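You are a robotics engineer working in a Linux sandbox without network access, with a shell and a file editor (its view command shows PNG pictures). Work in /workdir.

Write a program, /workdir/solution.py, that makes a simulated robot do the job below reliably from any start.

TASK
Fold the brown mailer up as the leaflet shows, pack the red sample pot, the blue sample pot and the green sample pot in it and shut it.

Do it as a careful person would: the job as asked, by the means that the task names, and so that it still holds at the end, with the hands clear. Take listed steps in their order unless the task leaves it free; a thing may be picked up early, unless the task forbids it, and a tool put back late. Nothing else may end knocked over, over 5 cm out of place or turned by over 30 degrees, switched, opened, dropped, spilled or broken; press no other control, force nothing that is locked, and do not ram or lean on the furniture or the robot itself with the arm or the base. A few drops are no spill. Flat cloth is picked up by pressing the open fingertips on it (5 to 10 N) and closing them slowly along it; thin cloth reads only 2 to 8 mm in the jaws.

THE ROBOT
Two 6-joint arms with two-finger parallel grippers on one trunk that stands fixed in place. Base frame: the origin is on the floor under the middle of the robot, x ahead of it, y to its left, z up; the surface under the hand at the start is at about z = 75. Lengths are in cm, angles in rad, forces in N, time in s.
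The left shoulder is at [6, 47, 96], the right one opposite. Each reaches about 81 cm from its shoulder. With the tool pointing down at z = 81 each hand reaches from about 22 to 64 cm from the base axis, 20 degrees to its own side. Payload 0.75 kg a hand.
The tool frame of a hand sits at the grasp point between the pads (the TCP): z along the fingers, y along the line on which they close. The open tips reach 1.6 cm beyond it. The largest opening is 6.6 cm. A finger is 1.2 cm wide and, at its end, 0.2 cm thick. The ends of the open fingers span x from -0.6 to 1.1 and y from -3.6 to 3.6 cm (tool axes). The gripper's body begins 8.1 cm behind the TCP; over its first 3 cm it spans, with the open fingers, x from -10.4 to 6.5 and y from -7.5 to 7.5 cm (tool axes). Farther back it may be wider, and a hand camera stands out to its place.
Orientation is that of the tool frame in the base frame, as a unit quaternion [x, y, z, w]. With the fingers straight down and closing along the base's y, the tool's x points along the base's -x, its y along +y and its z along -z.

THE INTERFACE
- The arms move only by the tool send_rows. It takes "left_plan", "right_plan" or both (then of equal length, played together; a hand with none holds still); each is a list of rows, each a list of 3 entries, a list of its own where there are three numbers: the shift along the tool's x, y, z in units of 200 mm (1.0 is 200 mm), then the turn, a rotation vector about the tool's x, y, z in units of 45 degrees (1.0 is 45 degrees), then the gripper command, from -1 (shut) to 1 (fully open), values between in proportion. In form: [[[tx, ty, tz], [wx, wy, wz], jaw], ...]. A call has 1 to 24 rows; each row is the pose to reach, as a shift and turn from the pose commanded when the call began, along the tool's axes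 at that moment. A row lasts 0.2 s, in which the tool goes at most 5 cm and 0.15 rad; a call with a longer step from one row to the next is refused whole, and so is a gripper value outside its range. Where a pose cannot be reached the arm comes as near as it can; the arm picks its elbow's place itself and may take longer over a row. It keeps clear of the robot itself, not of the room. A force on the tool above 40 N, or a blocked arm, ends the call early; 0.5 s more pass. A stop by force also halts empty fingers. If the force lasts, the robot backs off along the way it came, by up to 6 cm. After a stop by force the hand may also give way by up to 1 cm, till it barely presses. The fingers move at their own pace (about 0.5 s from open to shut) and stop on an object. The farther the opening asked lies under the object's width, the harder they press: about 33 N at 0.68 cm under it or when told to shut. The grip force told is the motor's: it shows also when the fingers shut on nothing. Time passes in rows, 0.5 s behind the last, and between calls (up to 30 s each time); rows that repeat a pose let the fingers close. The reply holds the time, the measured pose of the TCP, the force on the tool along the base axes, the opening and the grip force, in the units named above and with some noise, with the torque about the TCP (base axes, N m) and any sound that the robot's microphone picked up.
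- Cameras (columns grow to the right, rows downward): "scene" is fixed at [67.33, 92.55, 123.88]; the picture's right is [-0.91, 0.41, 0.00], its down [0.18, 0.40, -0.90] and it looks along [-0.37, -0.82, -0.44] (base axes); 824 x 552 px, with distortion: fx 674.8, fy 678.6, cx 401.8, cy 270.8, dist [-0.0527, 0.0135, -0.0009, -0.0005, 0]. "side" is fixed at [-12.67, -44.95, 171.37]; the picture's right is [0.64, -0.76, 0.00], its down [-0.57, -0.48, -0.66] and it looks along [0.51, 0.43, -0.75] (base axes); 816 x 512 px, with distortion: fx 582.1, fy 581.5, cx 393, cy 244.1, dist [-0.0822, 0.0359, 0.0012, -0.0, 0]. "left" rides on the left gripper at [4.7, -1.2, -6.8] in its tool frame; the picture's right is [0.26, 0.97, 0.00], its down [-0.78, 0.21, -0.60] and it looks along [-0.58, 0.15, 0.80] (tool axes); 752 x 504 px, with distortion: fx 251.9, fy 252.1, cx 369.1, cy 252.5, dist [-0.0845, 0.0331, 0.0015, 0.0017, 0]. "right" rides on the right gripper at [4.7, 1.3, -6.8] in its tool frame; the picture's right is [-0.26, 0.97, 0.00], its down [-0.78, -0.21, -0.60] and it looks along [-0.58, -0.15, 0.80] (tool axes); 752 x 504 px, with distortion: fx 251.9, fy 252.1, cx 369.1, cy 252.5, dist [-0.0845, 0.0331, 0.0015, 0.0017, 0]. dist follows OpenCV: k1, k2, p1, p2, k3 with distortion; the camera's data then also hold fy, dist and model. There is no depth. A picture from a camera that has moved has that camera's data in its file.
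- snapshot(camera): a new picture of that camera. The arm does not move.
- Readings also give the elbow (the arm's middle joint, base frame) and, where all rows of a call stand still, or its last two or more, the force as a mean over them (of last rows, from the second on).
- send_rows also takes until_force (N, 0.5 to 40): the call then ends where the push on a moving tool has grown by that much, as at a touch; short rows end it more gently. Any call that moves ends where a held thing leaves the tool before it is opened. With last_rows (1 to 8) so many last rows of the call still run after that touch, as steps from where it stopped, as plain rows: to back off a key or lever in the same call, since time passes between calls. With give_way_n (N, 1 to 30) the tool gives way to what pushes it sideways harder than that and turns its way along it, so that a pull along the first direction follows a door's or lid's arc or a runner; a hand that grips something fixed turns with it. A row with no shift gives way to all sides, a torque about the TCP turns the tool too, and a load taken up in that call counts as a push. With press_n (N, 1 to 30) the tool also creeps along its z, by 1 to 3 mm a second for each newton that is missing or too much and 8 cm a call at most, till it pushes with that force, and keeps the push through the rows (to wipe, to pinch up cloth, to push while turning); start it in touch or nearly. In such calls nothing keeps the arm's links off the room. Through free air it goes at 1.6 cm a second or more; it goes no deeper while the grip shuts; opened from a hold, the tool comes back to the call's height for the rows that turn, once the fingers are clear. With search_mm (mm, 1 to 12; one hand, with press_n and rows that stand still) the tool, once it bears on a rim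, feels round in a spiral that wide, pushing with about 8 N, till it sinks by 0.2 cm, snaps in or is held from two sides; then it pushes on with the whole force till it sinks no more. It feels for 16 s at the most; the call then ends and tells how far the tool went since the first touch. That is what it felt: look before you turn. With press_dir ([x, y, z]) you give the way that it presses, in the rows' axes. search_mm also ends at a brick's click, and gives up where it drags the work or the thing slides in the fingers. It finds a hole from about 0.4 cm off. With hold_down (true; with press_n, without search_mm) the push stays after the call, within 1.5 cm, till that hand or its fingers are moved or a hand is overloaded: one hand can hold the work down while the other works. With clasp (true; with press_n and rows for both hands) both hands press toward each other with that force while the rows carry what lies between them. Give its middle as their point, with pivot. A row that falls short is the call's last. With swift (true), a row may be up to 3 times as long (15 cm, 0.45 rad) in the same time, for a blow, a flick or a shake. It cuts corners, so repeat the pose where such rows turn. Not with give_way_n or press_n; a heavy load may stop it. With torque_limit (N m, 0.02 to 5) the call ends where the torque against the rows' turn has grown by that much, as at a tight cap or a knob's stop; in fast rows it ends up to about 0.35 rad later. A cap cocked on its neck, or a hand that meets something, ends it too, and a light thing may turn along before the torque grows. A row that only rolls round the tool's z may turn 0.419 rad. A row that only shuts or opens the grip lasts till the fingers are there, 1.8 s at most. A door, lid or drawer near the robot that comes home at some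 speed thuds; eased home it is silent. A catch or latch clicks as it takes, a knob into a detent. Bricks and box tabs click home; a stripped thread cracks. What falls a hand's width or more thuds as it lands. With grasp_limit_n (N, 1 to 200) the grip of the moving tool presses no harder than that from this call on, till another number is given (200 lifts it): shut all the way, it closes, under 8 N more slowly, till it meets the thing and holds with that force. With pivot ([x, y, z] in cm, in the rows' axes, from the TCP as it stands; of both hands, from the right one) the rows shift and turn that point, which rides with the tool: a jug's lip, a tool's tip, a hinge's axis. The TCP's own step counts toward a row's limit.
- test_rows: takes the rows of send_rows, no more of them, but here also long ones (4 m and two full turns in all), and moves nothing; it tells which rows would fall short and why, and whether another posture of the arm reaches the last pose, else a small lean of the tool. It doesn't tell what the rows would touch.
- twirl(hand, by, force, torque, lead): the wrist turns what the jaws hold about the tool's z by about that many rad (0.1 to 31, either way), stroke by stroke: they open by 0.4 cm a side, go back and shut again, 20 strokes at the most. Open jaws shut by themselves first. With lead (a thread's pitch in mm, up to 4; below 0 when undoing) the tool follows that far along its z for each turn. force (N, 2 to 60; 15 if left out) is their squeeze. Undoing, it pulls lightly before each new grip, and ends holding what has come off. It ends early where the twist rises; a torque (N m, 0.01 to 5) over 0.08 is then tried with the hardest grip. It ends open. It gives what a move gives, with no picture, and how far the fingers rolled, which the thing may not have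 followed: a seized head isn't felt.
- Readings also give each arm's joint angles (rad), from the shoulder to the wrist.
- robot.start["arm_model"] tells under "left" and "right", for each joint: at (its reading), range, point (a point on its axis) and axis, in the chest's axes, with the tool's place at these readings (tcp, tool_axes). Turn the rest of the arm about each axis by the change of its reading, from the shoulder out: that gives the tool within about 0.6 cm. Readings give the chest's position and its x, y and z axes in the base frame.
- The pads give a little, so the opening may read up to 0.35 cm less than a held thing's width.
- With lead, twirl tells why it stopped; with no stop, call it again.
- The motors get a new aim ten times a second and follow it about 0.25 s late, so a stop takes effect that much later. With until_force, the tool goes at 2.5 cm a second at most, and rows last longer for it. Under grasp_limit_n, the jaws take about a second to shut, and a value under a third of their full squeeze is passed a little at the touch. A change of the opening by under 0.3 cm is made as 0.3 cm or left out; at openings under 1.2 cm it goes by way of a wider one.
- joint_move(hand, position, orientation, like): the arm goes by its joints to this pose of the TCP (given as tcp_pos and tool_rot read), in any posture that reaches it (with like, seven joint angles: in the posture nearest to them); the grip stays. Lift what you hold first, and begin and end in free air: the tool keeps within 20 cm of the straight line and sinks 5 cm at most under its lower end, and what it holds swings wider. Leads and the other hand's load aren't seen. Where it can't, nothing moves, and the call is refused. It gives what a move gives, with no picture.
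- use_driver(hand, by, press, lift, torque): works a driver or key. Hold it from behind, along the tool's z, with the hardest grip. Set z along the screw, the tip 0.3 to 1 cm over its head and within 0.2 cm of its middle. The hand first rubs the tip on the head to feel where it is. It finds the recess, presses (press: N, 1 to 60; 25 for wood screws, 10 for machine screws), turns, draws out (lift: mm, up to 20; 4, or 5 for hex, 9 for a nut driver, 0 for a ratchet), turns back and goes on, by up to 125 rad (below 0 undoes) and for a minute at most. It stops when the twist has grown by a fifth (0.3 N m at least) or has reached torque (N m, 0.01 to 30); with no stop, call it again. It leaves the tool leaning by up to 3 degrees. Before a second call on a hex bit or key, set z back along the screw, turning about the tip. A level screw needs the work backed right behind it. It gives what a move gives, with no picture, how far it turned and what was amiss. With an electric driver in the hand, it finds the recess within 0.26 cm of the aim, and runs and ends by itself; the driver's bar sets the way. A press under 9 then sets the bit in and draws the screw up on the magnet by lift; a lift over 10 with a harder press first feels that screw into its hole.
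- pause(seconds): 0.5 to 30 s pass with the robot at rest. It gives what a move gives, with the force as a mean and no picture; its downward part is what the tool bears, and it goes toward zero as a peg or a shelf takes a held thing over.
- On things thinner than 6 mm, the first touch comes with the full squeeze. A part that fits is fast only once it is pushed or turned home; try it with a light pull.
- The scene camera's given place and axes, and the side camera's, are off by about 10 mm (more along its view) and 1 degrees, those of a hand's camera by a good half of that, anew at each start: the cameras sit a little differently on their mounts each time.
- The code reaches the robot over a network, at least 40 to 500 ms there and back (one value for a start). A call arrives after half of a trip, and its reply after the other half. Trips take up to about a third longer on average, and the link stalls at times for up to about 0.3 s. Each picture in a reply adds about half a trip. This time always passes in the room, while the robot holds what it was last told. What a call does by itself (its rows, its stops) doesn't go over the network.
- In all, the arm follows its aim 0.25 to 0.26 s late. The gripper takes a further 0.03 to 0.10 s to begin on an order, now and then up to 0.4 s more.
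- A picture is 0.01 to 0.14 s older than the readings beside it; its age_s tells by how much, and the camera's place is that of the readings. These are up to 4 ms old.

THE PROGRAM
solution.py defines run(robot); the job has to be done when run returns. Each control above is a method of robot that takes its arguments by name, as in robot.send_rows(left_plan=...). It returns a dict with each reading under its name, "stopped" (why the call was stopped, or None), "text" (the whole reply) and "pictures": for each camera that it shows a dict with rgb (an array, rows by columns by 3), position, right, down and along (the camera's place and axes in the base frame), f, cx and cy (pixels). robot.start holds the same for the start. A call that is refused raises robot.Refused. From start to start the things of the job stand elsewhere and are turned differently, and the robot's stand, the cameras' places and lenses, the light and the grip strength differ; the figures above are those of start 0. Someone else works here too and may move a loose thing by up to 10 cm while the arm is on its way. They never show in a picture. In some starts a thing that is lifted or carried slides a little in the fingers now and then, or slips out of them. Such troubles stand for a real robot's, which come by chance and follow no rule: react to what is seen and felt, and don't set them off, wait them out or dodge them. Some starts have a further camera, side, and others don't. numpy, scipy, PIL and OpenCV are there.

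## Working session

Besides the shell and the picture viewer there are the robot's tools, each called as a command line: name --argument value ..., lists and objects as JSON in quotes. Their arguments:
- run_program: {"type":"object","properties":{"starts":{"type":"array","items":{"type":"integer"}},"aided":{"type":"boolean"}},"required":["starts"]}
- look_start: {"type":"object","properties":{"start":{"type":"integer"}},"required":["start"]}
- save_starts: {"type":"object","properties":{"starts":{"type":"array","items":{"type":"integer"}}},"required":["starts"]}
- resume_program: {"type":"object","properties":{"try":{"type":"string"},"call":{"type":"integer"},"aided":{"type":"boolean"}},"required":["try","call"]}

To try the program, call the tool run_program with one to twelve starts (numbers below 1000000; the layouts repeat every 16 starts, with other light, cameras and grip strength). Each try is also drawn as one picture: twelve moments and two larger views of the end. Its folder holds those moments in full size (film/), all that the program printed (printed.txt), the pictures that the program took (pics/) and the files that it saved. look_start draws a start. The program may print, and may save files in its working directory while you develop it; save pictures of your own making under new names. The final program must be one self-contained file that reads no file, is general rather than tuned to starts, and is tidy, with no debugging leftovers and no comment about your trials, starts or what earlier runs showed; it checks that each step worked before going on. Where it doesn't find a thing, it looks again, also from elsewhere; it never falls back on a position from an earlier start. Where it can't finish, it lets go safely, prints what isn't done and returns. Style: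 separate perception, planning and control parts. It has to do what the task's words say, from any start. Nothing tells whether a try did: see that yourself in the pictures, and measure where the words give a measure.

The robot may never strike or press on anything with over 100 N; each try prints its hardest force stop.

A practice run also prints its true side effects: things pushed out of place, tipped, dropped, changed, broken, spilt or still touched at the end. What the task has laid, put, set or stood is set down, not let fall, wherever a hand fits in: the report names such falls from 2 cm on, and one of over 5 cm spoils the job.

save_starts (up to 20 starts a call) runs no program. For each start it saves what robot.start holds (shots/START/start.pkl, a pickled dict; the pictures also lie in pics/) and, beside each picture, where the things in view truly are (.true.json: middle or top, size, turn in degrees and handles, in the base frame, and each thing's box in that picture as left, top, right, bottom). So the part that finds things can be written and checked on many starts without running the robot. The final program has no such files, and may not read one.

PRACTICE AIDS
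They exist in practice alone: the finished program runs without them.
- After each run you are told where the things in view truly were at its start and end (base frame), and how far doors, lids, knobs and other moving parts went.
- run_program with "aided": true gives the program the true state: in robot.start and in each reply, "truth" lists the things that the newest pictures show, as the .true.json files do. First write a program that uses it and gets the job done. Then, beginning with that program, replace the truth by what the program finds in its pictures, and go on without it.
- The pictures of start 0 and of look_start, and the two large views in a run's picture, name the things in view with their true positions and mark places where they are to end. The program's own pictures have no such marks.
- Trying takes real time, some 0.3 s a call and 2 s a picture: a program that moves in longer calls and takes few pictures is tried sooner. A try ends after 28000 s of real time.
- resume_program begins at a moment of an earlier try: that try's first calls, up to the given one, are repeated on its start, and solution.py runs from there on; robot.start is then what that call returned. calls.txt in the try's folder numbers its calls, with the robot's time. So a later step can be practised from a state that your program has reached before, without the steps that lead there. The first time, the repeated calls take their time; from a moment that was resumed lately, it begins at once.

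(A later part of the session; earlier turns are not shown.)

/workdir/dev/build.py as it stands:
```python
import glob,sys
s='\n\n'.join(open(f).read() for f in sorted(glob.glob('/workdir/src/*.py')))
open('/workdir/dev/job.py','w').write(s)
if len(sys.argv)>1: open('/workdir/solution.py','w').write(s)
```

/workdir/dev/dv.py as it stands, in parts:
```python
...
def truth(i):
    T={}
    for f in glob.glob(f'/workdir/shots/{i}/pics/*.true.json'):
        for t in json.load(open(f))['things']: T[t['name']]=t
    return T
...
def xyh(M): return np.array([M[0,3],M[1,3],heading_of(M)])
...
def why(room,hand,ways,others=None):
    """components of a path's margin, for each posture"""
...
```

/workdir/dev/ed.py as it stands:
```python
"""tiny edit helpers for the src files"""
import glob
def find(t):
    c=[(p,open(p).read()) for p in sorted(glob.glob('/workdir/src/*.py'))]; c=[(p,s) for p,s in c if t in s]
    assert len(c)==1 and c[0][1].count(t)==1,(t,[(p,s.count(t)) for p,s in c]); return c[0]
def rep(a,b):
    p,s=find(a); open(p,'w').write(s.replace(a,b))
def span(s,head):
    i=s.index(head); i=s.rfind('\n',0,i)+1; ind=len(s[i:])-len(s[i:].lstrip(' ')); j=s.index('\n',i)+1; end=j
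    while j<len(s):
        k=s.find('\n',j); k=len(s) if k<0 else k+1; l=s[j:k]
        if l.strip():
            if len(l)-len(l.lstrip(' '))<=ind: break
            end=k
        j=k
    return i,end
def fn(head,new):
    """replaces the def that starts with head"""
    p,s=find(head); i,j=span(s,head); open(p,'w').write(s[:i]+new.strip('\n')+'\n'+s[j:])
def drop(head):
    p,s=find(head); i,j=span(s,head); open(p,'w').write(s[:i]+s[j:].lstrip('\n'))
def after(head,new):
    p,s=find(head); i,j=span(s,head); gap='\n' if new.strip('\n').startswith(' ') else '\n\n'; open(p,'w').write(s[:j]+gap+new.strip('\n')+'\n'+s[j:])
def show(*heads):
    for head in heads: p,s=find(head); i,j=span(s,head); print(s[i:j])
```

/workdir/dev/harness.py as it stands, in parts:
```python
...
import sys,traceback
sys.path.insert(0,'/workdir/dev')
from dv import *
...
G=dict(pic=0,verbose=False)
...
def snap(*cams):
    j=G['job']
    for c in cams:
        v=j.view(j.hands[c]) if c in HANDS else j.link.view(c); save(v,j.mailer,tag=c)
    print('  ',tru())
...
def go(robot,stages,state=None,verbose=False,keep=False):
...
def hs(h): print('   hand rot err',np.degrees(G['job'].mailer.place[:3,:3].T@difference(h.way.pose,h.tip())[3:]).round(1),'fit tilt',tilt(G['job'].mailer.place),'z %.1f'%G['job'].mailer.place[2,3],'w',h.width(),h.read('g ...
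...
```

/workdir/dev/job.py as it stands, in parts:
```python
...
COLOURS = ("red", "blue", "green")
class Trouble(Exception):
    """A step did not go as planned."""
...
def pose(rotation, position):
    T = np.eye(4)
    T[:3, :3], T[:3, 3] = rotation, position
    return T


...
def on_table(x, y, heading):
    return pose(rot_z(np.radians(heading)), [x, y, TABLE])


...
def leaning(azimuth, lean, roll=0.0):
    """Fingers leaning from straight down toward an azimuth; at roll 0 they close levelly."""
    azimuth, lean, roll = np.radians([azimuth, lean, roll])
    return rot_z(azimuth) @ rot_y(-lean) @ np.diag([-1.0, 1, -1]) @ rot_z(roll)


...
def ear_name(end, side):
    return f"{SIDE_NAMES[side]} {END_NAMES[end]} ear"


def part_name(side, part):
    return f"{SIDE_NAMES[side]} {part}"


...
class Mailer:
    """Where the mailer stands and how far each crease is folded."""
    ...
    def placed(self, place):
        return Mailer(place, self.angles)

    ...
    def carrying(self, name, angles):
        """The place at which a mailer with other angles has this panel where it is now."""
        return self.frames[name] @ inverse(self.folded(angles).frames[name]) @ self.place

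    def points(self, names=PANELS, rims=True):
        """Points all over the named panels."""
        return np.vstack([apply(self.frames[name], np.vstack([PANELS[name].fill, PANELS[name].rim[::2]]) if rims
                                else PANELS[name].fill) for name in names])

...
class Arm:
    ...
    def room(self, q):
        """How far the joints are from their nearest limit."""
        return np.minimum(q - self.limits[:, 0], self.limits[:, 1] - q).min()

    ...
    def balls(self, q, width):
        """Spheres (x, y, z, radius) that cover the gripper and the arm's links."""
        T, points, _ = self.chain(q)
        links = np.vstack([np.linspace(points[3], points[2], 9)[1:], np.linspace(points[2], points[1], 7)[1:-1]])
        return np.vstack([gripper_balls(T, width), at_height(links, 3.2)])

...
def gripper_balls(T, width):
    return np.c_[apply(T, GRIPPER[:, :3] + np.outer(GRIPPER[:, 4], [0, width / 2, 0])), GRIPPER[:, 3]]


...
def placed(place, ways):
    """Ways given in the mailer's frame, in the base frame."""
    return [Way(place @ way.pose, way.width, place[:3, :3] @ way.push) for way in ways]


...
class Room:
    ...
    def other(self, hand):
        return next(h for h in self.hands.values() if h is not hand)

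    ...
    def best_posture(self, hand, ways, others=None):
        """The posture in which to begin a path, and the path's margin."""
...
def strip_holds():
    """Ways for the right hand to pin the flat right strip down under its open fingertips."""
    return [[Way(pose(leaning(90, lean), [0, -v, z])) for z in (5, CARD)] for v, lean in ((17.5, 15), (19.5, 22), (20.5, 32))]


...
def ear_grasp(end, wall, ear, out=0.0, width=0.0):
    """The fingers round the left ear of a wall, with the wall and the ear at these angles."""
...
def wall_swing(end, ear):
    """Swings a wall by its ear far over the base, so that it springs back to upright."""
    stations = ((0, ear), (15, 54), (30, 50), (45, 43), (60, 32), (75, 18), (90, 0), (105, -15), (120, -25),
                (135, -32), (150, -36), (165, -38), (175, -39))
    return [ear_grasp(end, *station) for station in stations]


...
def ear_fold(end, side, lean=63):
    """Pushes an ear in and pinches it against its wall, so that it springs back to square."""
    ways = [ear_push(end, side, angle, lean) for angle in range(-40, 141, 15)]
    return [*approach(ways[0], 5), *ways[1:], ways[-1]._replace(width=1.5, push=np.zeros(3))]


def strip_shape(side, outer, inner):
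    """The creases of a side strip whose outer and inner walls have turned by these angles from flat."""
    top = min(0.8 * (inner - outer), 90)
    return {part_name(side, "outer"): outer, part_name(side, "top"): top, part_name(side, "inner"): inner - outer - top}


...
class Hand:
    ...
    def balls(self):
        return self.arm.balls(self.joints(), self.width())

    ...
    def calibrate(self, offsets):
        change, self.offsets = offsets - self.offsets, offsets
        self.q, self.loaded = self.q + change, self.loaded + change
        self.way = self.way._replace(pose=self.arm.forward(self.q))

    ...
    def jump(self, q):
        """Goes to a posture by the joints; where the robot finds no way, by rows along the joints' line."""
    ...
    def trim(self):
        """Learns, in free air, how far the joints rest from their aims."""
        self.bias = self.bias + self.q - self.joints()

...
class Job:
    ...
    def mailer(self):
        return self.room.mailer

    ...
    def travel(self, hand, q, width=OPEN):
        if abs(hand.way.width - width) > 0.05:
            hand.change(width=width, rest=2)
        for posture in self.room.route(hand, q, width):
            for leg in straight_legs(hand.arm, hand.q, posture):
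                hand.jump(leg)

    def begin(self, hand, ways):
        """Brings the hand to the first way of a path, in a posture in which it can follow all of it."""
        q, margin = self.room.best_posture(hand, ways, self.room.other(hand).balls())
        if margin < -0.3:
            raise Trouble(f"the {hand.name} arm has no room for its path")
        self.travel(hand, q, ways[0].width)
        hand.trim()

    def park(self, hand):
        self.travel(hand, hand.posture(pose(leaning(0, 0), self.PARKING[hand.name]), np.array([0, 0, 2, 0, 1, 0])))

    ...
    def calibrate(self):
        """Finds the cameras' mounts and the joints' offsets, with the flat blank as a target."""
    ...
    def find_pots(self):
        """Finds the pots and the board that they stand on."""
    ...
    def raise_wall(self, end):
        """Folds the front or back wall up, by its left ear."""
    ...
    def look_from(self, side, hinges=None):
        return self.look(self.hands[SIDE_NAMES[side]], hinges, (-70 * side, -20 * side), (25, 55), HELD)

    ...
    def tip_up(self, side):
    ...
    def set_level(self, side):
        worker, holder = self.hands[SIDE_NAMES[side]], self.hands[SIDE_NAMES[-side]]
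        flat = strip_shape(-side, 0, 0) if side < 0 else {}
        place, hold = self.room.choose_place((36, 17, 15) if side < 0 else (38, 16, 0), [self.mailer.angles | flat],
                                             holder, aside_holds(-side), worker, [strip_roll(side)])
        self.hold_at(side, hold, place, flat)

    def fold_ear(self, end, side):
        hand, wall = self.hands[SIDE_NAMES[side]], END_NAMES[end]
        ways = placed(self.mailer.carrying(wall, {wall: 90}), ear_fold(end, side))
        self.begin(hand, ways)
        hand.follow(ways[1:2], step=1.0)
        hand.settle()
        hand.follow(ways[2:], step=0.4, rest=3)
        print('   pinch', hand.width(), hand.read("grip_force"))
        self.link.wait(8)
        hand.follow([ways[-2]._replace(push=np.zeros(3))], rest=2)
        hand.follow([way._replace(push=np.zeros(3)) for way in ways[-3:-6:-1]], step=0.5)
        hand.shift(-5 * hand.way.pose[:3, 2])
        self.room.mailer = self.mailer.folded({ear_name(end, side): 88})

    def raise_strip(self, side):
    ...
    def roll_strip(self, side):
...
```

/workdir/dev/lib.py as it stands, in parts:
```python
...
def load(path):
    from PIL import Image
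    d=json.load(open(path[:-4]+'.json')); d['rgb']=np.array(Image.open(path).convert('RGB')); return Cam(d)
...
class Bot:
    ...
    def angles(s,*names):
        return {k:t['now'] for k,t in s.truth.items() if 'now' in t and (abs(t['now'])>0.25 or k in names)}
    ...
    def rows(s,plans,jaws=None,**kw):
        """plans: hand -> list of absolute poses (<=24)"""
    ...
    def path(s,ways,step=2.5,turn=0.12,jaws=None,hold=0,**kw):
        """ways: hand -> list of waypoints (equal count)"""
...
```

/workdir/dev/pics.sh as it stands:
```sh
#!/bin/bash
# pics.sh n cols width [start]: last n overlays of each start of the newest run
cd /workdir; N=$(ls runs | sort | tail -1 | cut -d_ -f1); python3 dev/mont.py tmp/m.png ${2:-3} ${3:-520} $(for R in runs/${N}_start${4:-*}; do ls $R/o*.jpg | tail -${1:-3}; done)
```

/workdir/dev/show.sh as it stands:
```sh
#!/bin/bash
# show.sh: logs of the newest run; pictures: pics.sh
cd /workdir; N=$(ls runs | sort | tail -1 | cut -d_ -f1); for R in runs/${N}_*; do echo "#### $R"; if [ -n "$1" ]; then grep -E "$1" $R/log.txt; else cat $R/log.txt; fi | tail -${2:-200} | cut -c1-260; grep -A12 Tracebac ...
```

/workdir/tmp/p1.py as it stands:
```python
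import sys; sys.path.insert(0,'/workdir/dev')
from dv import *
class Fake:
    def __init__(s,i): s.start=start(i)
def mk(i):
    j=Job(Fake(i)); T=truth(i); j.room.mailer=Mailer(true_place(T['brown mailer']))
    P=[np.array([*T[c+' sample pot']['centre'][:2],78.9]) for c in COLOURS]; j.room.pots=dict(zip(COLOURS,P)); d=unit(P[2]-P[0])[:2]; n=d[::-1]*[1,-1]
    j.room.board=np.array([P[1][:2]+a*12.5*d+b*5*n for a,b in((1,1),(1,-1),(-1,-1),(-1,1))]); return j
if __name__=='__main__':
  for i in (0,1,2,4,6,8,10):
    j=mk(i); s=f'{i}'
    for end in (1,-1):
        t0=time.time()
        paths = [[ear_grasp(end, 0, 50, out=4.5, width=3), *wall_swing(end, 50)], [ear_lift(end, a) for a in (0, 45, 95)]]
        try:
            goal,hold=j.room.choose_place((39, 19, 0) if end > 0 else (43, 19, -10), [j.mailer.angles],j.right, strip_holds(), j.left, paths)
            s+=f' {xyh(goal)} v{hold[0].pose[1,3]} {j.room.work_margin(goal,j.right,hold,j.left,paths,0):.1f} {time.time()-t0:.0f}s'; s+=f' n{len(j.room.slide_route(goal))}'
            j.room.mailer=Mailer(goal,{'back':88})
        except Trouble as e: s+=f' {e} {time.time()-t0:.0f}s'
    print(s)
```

```bash
cd /workdir
cat > tmp/e1.py <<'E'
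import sys; sys.path.insert(0,'/workdir/dev')
from ed import *
rep("for v, lean in ((17.5, 15), (19.5, 22), (20.5, 32))]","for v, lean in ((19.5, 24), (20.5, 32))]")
fn('def begin(self, hand','''
    def begin(self, hand, *paths):
        """Brings the hand to the start of the first of these paths for which there is room; gives that path."""
        others, best = self.room.other(hand).balls(), (None, -0.3, None)
        for ways in paths:
            q, margin = self.room.best_posture(hand, ways, others)
            if margin > best[1]:
                best = (q, margin + 0.3, ways)
            if margin > 0.6:
                break
        q, _, ways = best
        if q is None:
            raise Trouble(f"the {hand.name} arm has no room for its path")
        self.travel(hand, q, ways[0].width)
        hand.trim()
        return ways
''')
rep('''        ways = placed(self.mailer.carrying(wall, {wall: 90}), ear_fold(end, side))
        self.begin(hand, ways)
''','''        upright = self.mailer.carrying(wall, {wall: 90})
        ways = self.begin(hand, *(placed(upright, ear_fold(end, side, lean)) for lean in (63, 58, 68, 52)))
''')
E
python3 tmp/e1.py; python3 dev/build.py
cat > solution.py <<'E'
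import sys; sys.path.insert(0,'/workdir/dev')
from harness import *
S=['j.calibrate(); j.find_pots(); j.park(R)','j.raise_wall(1)','j.raise_wall(-1)']
for s in (-1,1): S+=[f'j.tip_up({s}); hs(j.holder)',f'j.fold_ear(1,{s}); j.fold_ear(-1,{s}); j.look_from({s}); hs(j.holder)',f'j.raise_strip({s}); j.look_from({s},{{part_name({s},"outer"):15,part_name({s},"top"):15}})',f'j.set_level({s})',f'G["verbose"]=True; j.roll_strip({s}); G["verbose"]=False; snap("scene"); j.look_from({s})']
def run(robot):
    go(robot,S,keep=True)
E
```

```text
(no output)
```

run_program --starts '[0,4,9]' --aided true

```text
start 0: the program ran to its end; ended at 54 s after 41 calls; force stops 0; side effects: none; picture: runs/045_start0/film.png
truly, at the start (base frame, cm): brown mailer middle [29.0, 29.6, 75.1], turned -120.0 degrees; red sample pot middle [24.1, -0.9, 77.2], turned -91.0 degrees; brown mailer inside top [29.3, 29.4, 75.3], turned -120.0 degrees; blue sample pot middle [31.6, -1.0, 77.2], turned -91.0 degrees; green sample pot middle [39.1, -1.2, 77.2], turned -91.0 degrees; sample board middle [31.6, -1.0, 75.2], turned -91.0 degrees; brown mailer left outer wall middle [35.2, 40.4, 75.1], turned to -0.0 degrees (shut 90.0, open 0.0); brown mailer right lid wing middle [39.3, 11.4, 75.1], turned to 0.0 degrees (shut 90.0, open 0.0); brown mailer left wall top middle [36.9, 43.4, 75.1], turned to 0.0 degrees (shut 90.0, open 0.0); brown mailer left back ear middle [42.5, 35.2, 75.1], turned to 0.0 degrees (shut 90.0, open 0.0); brown mailer left inner wall middle [38.6, 46.4, 75.1], turned to 0.0 degrees (shut 90.0, open 0.0); brown mailer left front ear middle [27.0, 44.1, 75.1], turned to -0.0 degrees (shut 90.0, open 0.0); brown mailer back wall middle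 [36.8, 25.0, 75.1], turned to -0.0 degrees (shut 90.0, open 0.0); brown mailer right back ear middle [30.9, 15.0, 75.1], turned to 0.0 degrees (shut 90.0, open 0.0); brown mailer front wall middle [21.1, 34.0, 75.1], turned to 0.0 degrees (shut 90.0, open 0.0); old toothbrush middle [43.0, -21.0, 75.8], turned -86.0 degrees
truly, at the end (base frame, cm): brown mailer middle [29.0, 29.6, 75.1], turned -120.0 degrees; red sample pot middle [24.1, -0.9, 77.2], turned -91.0 degrees; brown mailer inside top [29.3, 29.4, 75.3], turned -120.0 degrees; blue sample pot middle [31.6, -1.0, 77.2], turned -91.0 degrees; green sample pot middle [39.1, -1.2, 77.2], turned -91.0 degrees; brown mailer left front ear middle [27.0, 44.1, 75.1], turned to -0.0 degrees (shut 90.0, open 0.0); brown mailer front wall middle [21.1, 34.0, 75.1], turned to 0.0 degrees (shut 90.0, open 0.0); brown mailer left outer wall middle [35.2, 40.4, 75.1], turned to -0.0 degrees (shut 90.0, open 0.0); brown mailer left wall top middle [36.9, 43.4, 75.1], turned to 0.0 degrees (shut 90.0, open 0.0); spray bottle trigger middle [43.1, -35.7, 97.5], turned to -0.0 degrees (shut 0.0, open 20.0); brown mailer left inner wall middle [38.6, 46.4, 75.1], turned to 0.0 degrees (shut 90.0, open 0.0); brown mailer right front ear middle [15.4, 23.9, 75.1], turned to -0.0 degrees (shut 90.0, open 0.0); brown mailer left back ear middle [42.5, 35.2, 75.1], turned to 0.0 degrees (shut 90.0, open 0.0); brown mailer back wall middle [36.8, 25.0, 75.1], turned to -0.0 degrees (shut 90.0, open 0.0); brown mailer right outer wall middle [22.7, 18.7, 75.1], turned to -0.0 degrees (shut 90.0, open 0.0); brown mailer right wall top middle [21.0, 15.7, 75.1], turned to 0.0 degrees (shut 90.0, open 0.0)
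truly, parts that move: brown mailer left outer wall turns from 90 (shut) to 0 (open) degrees: -0 at the start, -0 to -0 on the way, -0 at the end; brown mailer right lid wing turns from 90 (shut) to 0 (open) degrees: 0 at the start, 0 to 0 on the way, 0 at the end; brown mailer left wall top turns from 90 (shut) to 0 (open) degrees: 0 at the start, 0 to 0 on the way, 0 at the end; brown mailer left back ear turns from 90 (shut) to 0 (open) degrees: 0 at the start, 0 to 0 on the way, 0 at the end; brown mailer left inner wall turns from 90 (shut) to 0 (open) degrees: 0 at the start, 0 to 0 on the way, 0 at the end; brown mailer left front ear turns from 90 (shut) to 0 (open) degrees: -0 at the start, -0 to -0 on the way, -0 at the end; brown mailer back wall turns from 90 (shut) to 0 (open) degrees: -0 at the start, -0 to -0 on the way, -0 at the end; brown mailer right back ear turns from 90 (shut) to 0 (open) degrees: 0 at the start, 0 to 0 on the way, 0 at the end

start 4: the program ran to its end; ended at 62 s after 38 calls; force stops 0; side effects: none; picture: runs/045_start4/film.png
truly, at the start (base frame, cm): brown mailer middle [30.0, 18.4, 75.1], turned -25.0 degrees; red sample pot middle [44.7, -11.2, 77.2], turned -45.0 degrees; brown mailer inside top [30.1, 18.7, 75.3], turned -25.0 degrees; blue sample pot middle [50.0, -5.8, 77.2], turned -45.0 degrees; green sample pot middle [55.2, -0.5, 77.2], turned -45.0 degrees; brown mailer right front ear middle [36.7, 5.3, 75.1], turned to -0.0 degrees (shut 90.0, open 0.0); sample board middle [50.0, -5.8, 75.2], turned -45.0 degrees; brown mailer back wall middle [33.8, 26.6, 75.1], turned to -0.0 degrees (shut 90.0, open 0.0); blue cold water paddle middle [49.6, 49.3, 95.0], turned to -0.0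 degrees (shut 0.0, open 20.0); brown mailer front wall middle [26.1, 10.2, 75.1], turned to 0.0 degrees (shut 90.0, open 0.0); brown mailer right back ear middle [44.3, 21.5, 75.1], turned to 0.0 degrees (shut 90.0, open 0.0); brown mailer right outer wall middle [41.3, 13.0, 75.1], turned to -0.0 degrees (shut 90.0, open 0.0); brown mailer lid middle [37.6, 34.6, 75.1], turned to -0.0 degrees (shut 90.0, open 0.0); brown mailer right wall top middle [44.4, 11.5, 75.1], turned to 0.0 degrees (shut 90.0, open 0.0); brown mailer right inner wall middle [47.5, 10.1, 75.1], turned to 0.0 degrees (shut 90.0, open 0.0); brown mailer right lid wing middle [47.2, 30.2, 75.1], turned to 0.0 degrees (shut 90.0, open 0.0)
truly, at the end (base frame, cm): brown mailer middle [30.0, 18.4, 75.1], turned -25.0 degrees; red sample pot middle [44.7, -11.2, 77.2], turned -45.0 degrees; brown mailer inside top [30.1, 18.7, 75.3], turned -25.0 degrees; blue sample pot middle [50.0, -5.8, 77.2], turned -45.0 degrees; green sample pot middle [55.2, -0.5, 77.2], turned -45.0 degrees; brown mailer left lid wing middle [28.1, 39.2, 75.1], turned to 0.0 degrees (shut 90.0, open 0.0); brown mailer left back ear middle [23.3, 31.4, 75.1], turned to 0.0 degrees (shut 90.0, open 0.0); brown mailer left wall top middle [15.5, 25.2, 75.1], turned to 0.0 degrees (shut 90.0, open 0.0); brown mailer left outer wall middle [18.7, 23.7, 75.1], turned to -0.0 degrees (shut 90.0, open 0.0); brown mailer lid middle [37.6, 34.6, 75.1], turned to -0.0 degrees (shut 90.0, open 0.0); brown mailer back wall middle [33.8, 26.6, 75.1], turned to -0.0 degrees (shut 90.0, open 0.0); brown mailer tuck flap middle [41.3, 42.3, 75.1], turned to -0.0 degrees (shut 90.0, open 0.0); red hot water paddle middle [42.6, 56.9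, 95.0], turned to -0.0 degrees (shut 0.0, open 20.0); brown mailer left front ear middle [15.7, 15.3, 75.1], turned to -0.0 degrees (shut 90.0, open 0.0); blue cold water paddle middle [49.6, 49.3, 95.0], turned to -0.0 degrees (shut 0.0, open 20.0); brown mailer right lid wing middle [47.2, 30.2, 75.1], turned to 0.0 degrees (shut 90.0, open 0.0)
truly, parts that move: brown mailer right front ear turns from 90 (shut) to 0 (open) degrees: -0 at the start, -0 to -0 on the way, -0 at the end; brown mailer back wall turns from 90 (shut) to 0 (open) degrees: -0 at the start, -0 to -0 on the way, -0 at the end; blue cold water paddle turns from 0 (shut) to 20 (open) degrees: -0 at the start, -0 to -0 on the way, -0 at the end; brown mailer front wall turns from 90 (shut) to 0 (open) degrees: 0 at the start, 0 to 0 on the way, 0 at the end; brown mailer right back ear turns from 90 (shut) to 0 (open) degrees: 0 at the start, 0 to 0 on the way, 0 at the end; brown mailer right outer wall turns from 90 (shut) to 0 (open) degrees: -0 at the start, -0 to -0 on the way, -0 at the end; brown mailer lid turns from 90 (shut) to 0 (open) degrees: -0 at the start, -0 to -0 on the way, -0 at the end; brown mailer right wall top turns from 90 (shut) to 0 (open) degrees: 0 at the start, 0 to 0 on the way, 0 at the end

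start 9: the program ran to its end; ended at 319 s after 166 calls; force stops 0; side effects: mailer right inner is still touched; picture: runs/045_start9/film.png
truly, at the start (base frame, cm): brown mailer middle [32.8, 16.7, 75.1], turned -61.0 degrees; red sample pot middle [28.0, -11.3, 77.2], turned -93.0 degrees; brown mailer inside top [33.1, 16.9, 75.3], turned -61.0 degrees; blue sample pot middle [35.5, -11.8, 77.2], turned -93.0 degrees; green sample pot middle [43.0, -12.2, 77.2], turned -93.0 degrees; brown mailer front wall middle [24.9, 12.2, 75.1], turned to 0.0 degrees (shut 90.0, open 0.0); brown mailer back wall middle [40.7, 21.1, 75.1], turned to -0.0 degrees (shut 90.0, open 0.0); brown mailer left outer wall middle [26.7, 27.6, 75.1], turned to -0.0 degrees (shut 90.0, open 0.0); sample board middle [35.5, -11.8, 75.2], turned -93.0 degrees; brown mailer left front ear middle [19.3, 22.4, 75.1], turned to -0.0 degrees (shut 90.0, open 0.0); brown mailer right outer wall middle [38.9, 5.8, 75.1], turned to -0.0 degrees (shut 90.0, open 0.0); brown mailer left back ear middle [34.9, 31.2, 75.1], turned to 0.0 degrees (shut 90.0, open 0.0); brown mailer left wall top middle [25.0, 30.6, 75.1], turned to 0.0 degrees (shut 90.0, open 0.0); brown mailer right front ear middle [30.7, 2.2, 75.1], turned to -0.0 degrees (shut 90.0, open 0.0); brown mailer right back ear middle [46.2, 10.9, 75.1], turned to 0.0 degrees (shut 90.0, open 0.0); brown mailer right wall top middle [40.6, 2.7, 75.1], turned to 0.0 degrees (shut 90.0, open 0.0)
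truly, at the end (base frame, cm): brown mailer middle [39.9, 17.3, 75.2], turned -105.0 degrees; red sample pot middle [28.0, -11.3, 77.2], turned -93.0 degrees; brown mailer inside top [40.3, 17.2, 75.3], turned -105.0 degrees; blue sample pot middle [35.5, -11.8, 77.2], turned -93.0 degrees; green sample pot middle [43.0, -12.2, 77.2], turned -93.0 degrees; brown mailer right inner wall middle [34.8, -1.4, 75.1], turned to 0.6 degrees (shut 90.0, open 0.0); brown mailer right wall top middle [35.7, 1.9, 75.1], turned to -0.5 degrees (shut 90.0, open 0.0); brown mailer right outer wall middle [36.6, 5.3, 75.2], turned to -0.0 degrees (shut 90.0, open 0.0); sample board middle [35.5, -11.8, 75.2], turned -93.0 degrees; brown mailer right back ear middle [43.8, 4.4, 78.0], turned to -17.8 degrees (shut 90.0, open 0.0); brown mailer right front ear middle [28.3, 8.5, 75.2], turned to 1.0 degrees (shut 90.0, open 0.0); brown mailer right lid wing middle [44.5, 5.1, 87.1], turned to 0.1 degrees (shut 90.0, open 0.0); brown mailer tuck flap middle [48.4, 15.0, 95.5], turned to 0.0 degrees (shut 90.0, open 0.0); brown mailer left lid wing middle [50.0, 25.5, 87.1], turned to 0.0 degrees (shut 90.0, open 0.0); brown mailer lid middle [47.2, 15.3, 87.1], turned to -0.2 degrees (shut 90.0, open 0.0); brown mailer back wall middle [46.0, 15.6, 78.3], turned to 82.0 degrees (shut 90.0, open 0.0)
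truly, parts that move: brown mailer front wall turns from 90 (shut) to 0 (open) degrees: 0 at the start, 0 to 0.5 on the way, 0 at the end; brown mailer back wall turns from 90 (shut) to 0 (open) degrees: -0 at the start, -0.1 to 91.1 on the way, 82 at the end; brown mailer left outer wall turns from 90 (shut) to 0 (open) degrees: -0 at the start, -0 to 2.6 on the way, -0 at the end; brown mailer left front ear turns from 90 (shut) to 0 (open) degrees: -0 at the start, -0 to 99 on the way, 56.7 at the end; brown mailer right outer wall turns from 90 (shut) to 0 (open) degrees: -0 at the start, -9.1 to 1 on the way, -0 at the end; brown mailer left back ear turns from 90 (shut) to 0 (open) degrees: 0 at the start, -31 to 105 on the way, 5.8 at the end; brown mailer left wall top turns from 90 (shut) to 0 (open) degrees: 0 at the start, 0 to 0.1 on the way, 0.1 at the end; brown mailer right front ear turns from 90 (shut) to 0 (open) degrees: -0 at the start, -0 to 1 on the way, 1 at the end
```

```bash
cd /workdir && dev/show.sh '==|FAIL|REFUS|place|scene|pinch|send_rows|joint_move|hand rot'
```

```text
#### runs/045_start0
  REFUSED joint_move it found no way there; nothing moved left [-0.14 -0.4   2.68 -1.   -1.24 -1.56] [-0.68 -0.57  2.88 -2.15 -1.19 -2.75] other [ 0.9  -0.05  1.74 -0.    1.45  0.9 ]
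  REFUSED joint_move it found no way there; nothing moved left [-0.68 -0.55  2.88 -2.14 -1.19 -2.74] [ 0.   -1.13  3.01 -2.26 -0.69 -0.82] other [ 0.9  -0.05  1.74 -0.    1.45  0.9 ]
  [38] send_rows None ["left hand out of reach, approached as far as the arm can: row 7 (row 7: the arm would meet the robot's body; short by 0.2 cm and 0.07 rad)"]
FAILED j.calibrate(); j.find_pots(); j.park(R) Trouble('a move was stopped: out of reach') ['calibrate:1400', 'shoot_blank:1415', 'travel:1339', 'jump:1246', 'play:1312']
#### runs/045_start4
  REFUSED joint_move it found no way there; nothing moved left [ 0.08 -0.46  2.73 -0.9  -1.11 -1.46] [-0.4  -0.68  2.98 -2.01 -1.02 -2.62] other [ 0.9  -0.06  1.74  0.    1.45  0.9 ]
  [36] send_rows None ["left hand out of reach, approached as far as the arm can: row 15 (row 15: the arm would meet the robot's body; short by 0.3 cm and 0.017 rad)"]
FAILED j.calibrate(); j.find_pots(); j.park(R) Trouble('a move was stopped: out of reach') ['calibrate:1400', 'shoot_blank:1415', 'travel:1339', 'jump:1246', 'play:1312']
#### runs/045_start9
== j.calibrate(); j.find_pots(); j.park(R) done: call 48 t=72 cpu=4
  place [39. 19.  0.]
   scene: TRUE [38.7, 17.8] 0.0 tilt2 lbe=-28 lo=3 rbe=-35 ro=-9 rt=2 ri=4
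== j.raise_wall(1) done: call 124 t=242 cpu=5
  place [ 41.   17.5 -17. ]
FAILED j.raise_wall(-1) Trouble('the left arm has no room for its path') ['raise_wall:1520', 'swing_wall:1529', 'begin:1352']
```

```bash
cd /workdir && ls -l --time-style=full-iso runs/045_start9/{solution.py,s48.pkl,s124.pkl,fail.pkl,film.png} | awk '{print $7,$9}'; grep -v REFUS runs/045_start9/log.txt | tail -12 | cut -c1-200; cat > tmp/p5.py <<'E'
import sys; sys.path.insert(0,'/workdir/dev')
from dv import *
j,n,t=pickle.load(open('/workdir/runs/045_start9/fail.pkl','rb'))
end=-1; angle=j.mailer.angles['left front ear']; print(xyh(j.mailer.place),angle)
for place in (j.mailer.place,on_table(41,17.5,-17)):
  for angle in (50,angle):
    ways = placed(place, [ear_grasp(end, 0, angle, out=5, width=3), ear_grasp(end, 0, angle, width=3), *wall_swing(end, angle)])
    why(j.room,j.left,ways,j.right.balls())
print(j.left.arm.limits)
E
python3 tmp/p5.py
```

```text
15:13:24.257533002 runs/045_start9/fail.pkl
00:00:00.000000000 runs/045_start9/film.png
15:09:51.612411077 runs/045_start9/s124.pkl
15:02:09.730337563 runs/045_start9/s48.pkl
14:59:59.766676756 runs/045_start9/solution.py
  [82] fit#4 m=1.00 e=215 [38.9 18.5  0.4]  | TRUE [38.8, 18.3] 1.0 tilt0 
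  [97] fit#5 m=1.00 e=248 [38.9 18.1 -0.6] lbe=53 | TRUE [38.9, 17.9] 0.0 tilt0 lbe=52
  [103] grip l tip [ 8.1 10.1  1.7] err [ 0.1  0.  -0. ] felt [ 1. -0. -1.] w 0.17
   scene: TRUE [38.7, 17.8] 0.0 tilt2 lbe=-28 lo=3 rbe=-35 ro=-9 rt=2 ri=4
  [123] fit#6 m=1.00 e=272 [38.8 17.   0.6] back=87 lbe=7 rbe=-5 | TRUE [38.5, 17.0] 1.0 tilt0 back=87 lbe=6 rbe=-18
== j.raise_wall(1) done: call 124 t=242 cpu=5
  place [ 41.   17.5 -17. ]
  [142] fit#7 m=0.99 e=189 [ 40.6  17.9 -16.5] back=82 lbe=7 rbe=-5 | TRUE [40.4, 17.7] -16.0 tilt0 back=82 lbe=6 rbe=-18
  [149] fit#8 m=0.99 e=179 [ 40.3  17.8 -15.7] back=82 lbe=7 rbe=-5 | TRUE [40.1, 17.6] -16.0 tilt0 back=82 lbe=6 rbe=-18
  [165] fit#9 m=0.99 e=201 [ 39.9  17.5 -15.3] back=82 lbe=7 lfe=50 rbe=-5 | TRUE [39.9, 17.3] -15.0 tilt0 back=82 lbe=6 lfe=57 rbe=-18
FAILED j.raise_wall(-1) Trouble('the left arm has no room for its path') ['raise_wall:1520', 'swing_wall:1529', 'begin:1352']
   TRUE [39.9, 17.3] -15.0 tilt0 back=82 lbe=6 lfe=57 rbe=-18
[ 39.94  17.48 -15.25] 50.0
   left [0.  0.3 2.6 1.8 0.8 1.4] lim/sing/fixed/far/other [ 0.5  3.4 -0.3 20.9 25.3] breaks at 7: [0.11 0.54 2.04 0.86 1.06 3.01] -> [array([0.09, 0.59, 1.98, 0.87, 1.15, 3.12]), array([ 0.09,  0.59,  1.98, -2.27, -1.15, -0.02])]
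   left [ 0.   0.3  2.6 -1.4 -0.8 -1.7] lim/sing/fixed/far/other [ 5.2  3.4 -0.3  8.9 25.3] 
   left [0.  0.3 2.6 1.8 0.8 1.4] lim/sing/fixed/far/other [ 0.5  3.4 -0.3 20.9 25.3] breaks at 7: [0.11 0.54 2.04 0.86 1.06 3.01] -> [array([0.09, 0.59, 1.98, 0.87, 1.15, 3.12]), array([ 0.09,  0.59,  1.98, -2.27, -1.15, -0.02])]
   left [ 0.   0.3  2.6 -1.4 -0.8 -1.7] lim/sing/fixed/far/other [ 5.2  3.4 -0.3  8.9 25.3] 
   left [-0.   0.3  2.5  1.7  0.8  1.5] lim/sing/fixed/far/other [ 2.   3.5  1.3 20.1 25.5] breaks at 7: [0.14 0.51 2.02 0.82 1.   2.9 ] -> [array([0.11, 0.57, 1.96, 0.82, 1.1 , 3.03]), array([ 0.11,  0.57,  1.96, -2.32, -1.1 , -0.11])]
   left [-0.   0.3  2.5 -1.5 -0.8 -1.7] lim/sing/fixed/far/other [ 4.3  3.5  1.3  7.4 25.5] 
   left [-0.   0.3  2.5  1.7  0.8  1.5] lim/sing/fixed/far/other [ 2.   3.5  1.3 20.1 25.5] breaks at 7: [0.14 0.51 2.02 0.82 1.   2.9 ] -> [array([0.11, 0.57, 1.96, 0.82, 1.1 , 3.03]), array([ 0.11,  0.57,  1.96, -2.32, -1.1 , -0.11])]
   left [-0.   0.3  2.5 -1.5 -0.8 -1.7] lim/sing/fixed/far/other [ 4.3  3.5  1.3  7.4 25.5] 
[[-3.05  3.05]
 [-1.82  1.22]
 [ 0.03  3.11]
 [-3.05  3.05]
 [-1.83  2.2 ]
 [-3.05  3.05]]
```

```bash
cd /workdir
cat > tmp/p5.py <<'E'
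import sys; sys.path.insert(0,'/workdir/dev')
from dv import *
A={'back':90,'front':90}
for s in (1,-1): A|=strip_shape(s,90,270)|{ear_name(1,s):90,ear_name(-1,s):90}
card=Mailer(np.eye(4),A).points(); tree=cKDTree(card[card[:,2]>1])
def gap(u,v,az,lean,roll):
    b=np.vstack([gripper_balls(pose(leaning(az,lean,roll),[u,v,z]),4.7) for z in (1.9,5,9.5)])
    return (tree.query(b[:,:3])[0]-b[:,3]).min()-0.15
for u,v in ((2.6,-3),(2.6,3),(-1.5,0),(2,-3),(2,3),(-1.8,0)):
  print(u,v)
  for roll in (180,0):
    for lean in (10,15,20,25,30,35):
        g=np.array([gap(u,v,az,lean,roll) for az in range(-60,61,15)])
        if g.max()>0.5: print('   ',roll,lean,g.round(1))
E
python3 tmp/p5.py; python3 - <<'E'
import sys; sys.path.insert(0,'/workdir/tmp')
from p1 import *
for i in range(16):
    T=truth(i); P=np.array([T[c+' sample pot']['centre'][:2] for c in COLOURS]); print(i,P.round(0).tolist(),np.linalg.norm(P-[6,47],axis=1).round(0),[ (k[:12],np.round(t['centre'][:2]).tolist()) for k,t in T.items() if 'mailer' not in k and 'sample' not in k and t.get('centre') and t['centre'][1]<30 and t['centre'][0]<62 and 'trigger' not in k])
E
```

```text
2.6 -3
    180 25 [-1.8 -0.2  0.7  1.1  0.6 -0.4 -0.9 -1.1 -1.4]
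    180 30 [-1.4  0.5  0.7  1.   0.6 -0.5 -1.2 -1.  -1.3]
    180 35 [-1.   0.1  0.1  0.4  0.5 -0.7 -1.  -0.9 -1.1]
2.6 3
    180 25 [-1.4 -1.1 -0.9 -0.4  0.6  1.1  0.7 -0.2 -1.8]
    180 30 [-1.3 -1.  -1.2 -0.5  0.6  1.   0.7  0.5 -1.4]
    180 35 [-1.1 -0.9 -1.  -0.7  0.5  0.4  0.1  0.1 -1. ]
-1.5 0
    180 10 [-0.6 -0.6 -0.3  0.2  0.7  0.2 -0.3 -0.6 -0.6]
2 -3
    180 20 [-1.6 -0.3  0.5  0.8  0.7 -0.1 -0.6 -0.7 -1.6]
    180 25 [-1.3  0.4  0.9  1.2  0.6 -0.4 -1.  -1.1 -1.2]
    180 30 [-0.8  0.4  0.2  0.5  0.6 -0.5 -1.1 -1.  -1. ]
2 3
    180 20 [-1.6 -0.7 -0.6 -0.1  0.7  0.8  0.5 -0.3 -1.6]
    180 25 [-1.2 -1.1 -1.  -0.4  0.6  1.2  0.9  0.4 -1.3]
    180 30 [-1.  -1.  -1.1 -0.5  0.6  0.5  0.2  0.4 -0.8]
-1.8 0
    0 15 [-0.8 -0.7 -0.4  0.   0.5  0.  -0.4 -0.7 -0.8]
0 [[24.0, -1.0], [32.0, -1.0], [39.0, -1.0]] [51. 54. 58.] [('old toothbru', [43.0, -21.0])]
1 [[37.0, -26.0], [35.0, -18.0], [33.0, -11.0]] [79. 72. 64.] []
2 [[35.0, -16.0], [36.0, -9.0], [36.0, -1.0]] [70. 63. 57.] []
3 [[27.0, -13.0], [35.0, -12.0], [42.0, -11.0]] [64. 66. 69.] [('old toothbru', [48.0, -31.0])]
4 [[45.0, -11.0], [50.0, -6.0], [55.0, -0.0]] [70. 69. 68.] []
5 [[28.0, -14.0], [36.0, -14.0], [43.0, -14.0]] [65. 68. 72.] []
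6 [[30.0, -6.0], [37.0, -6.0], [45.0, -7.0]] [58. 62. 67.] [('old toothbru', [48.0, -26.0])]
7 [[39.0, -17.0], [34.0, -23.0], [30.0, -29.0]] [72. 76. 80.] []
8 [[28.0, 0.0], [36.0, -1.0], [43.0, -1.0]] [52. 56. 61.] []
9 [[28.0, -11.0], [36.0, -12.0], [43.0, -12.0]] [62. 66. 70.] []
10 [[34.0, -3.0], [33.0, -10.0], [32.0, -18.0]] [57. 63. 70.] []
11 [[37.0, -19.0], [44.0, -18.0], [52.0, -17.0]] [73. 76. 79.] [('old toothbru', [48.0, -36.0])]
12 [[27.0, -23.0], [35.0, -22.0], [42.0, -22.0]] [73. 75. 78.] []
13 [[28.0, -35.0], [26.0, -28.0], [24.0, -21.0]] [85. 78. 70.] [('old toothbru', [43.0, -41.0]), ('spray bottle', [46.0, -57.0])]
14 [[40.0, -12.0], [47.0, -13.0], [55.0, -14.0]] [68. 73. 78.] []
15 [[27.0, -15.0], [35.0, -16.0], [42.0, -18.0]] [66. 70. 74.] []
```

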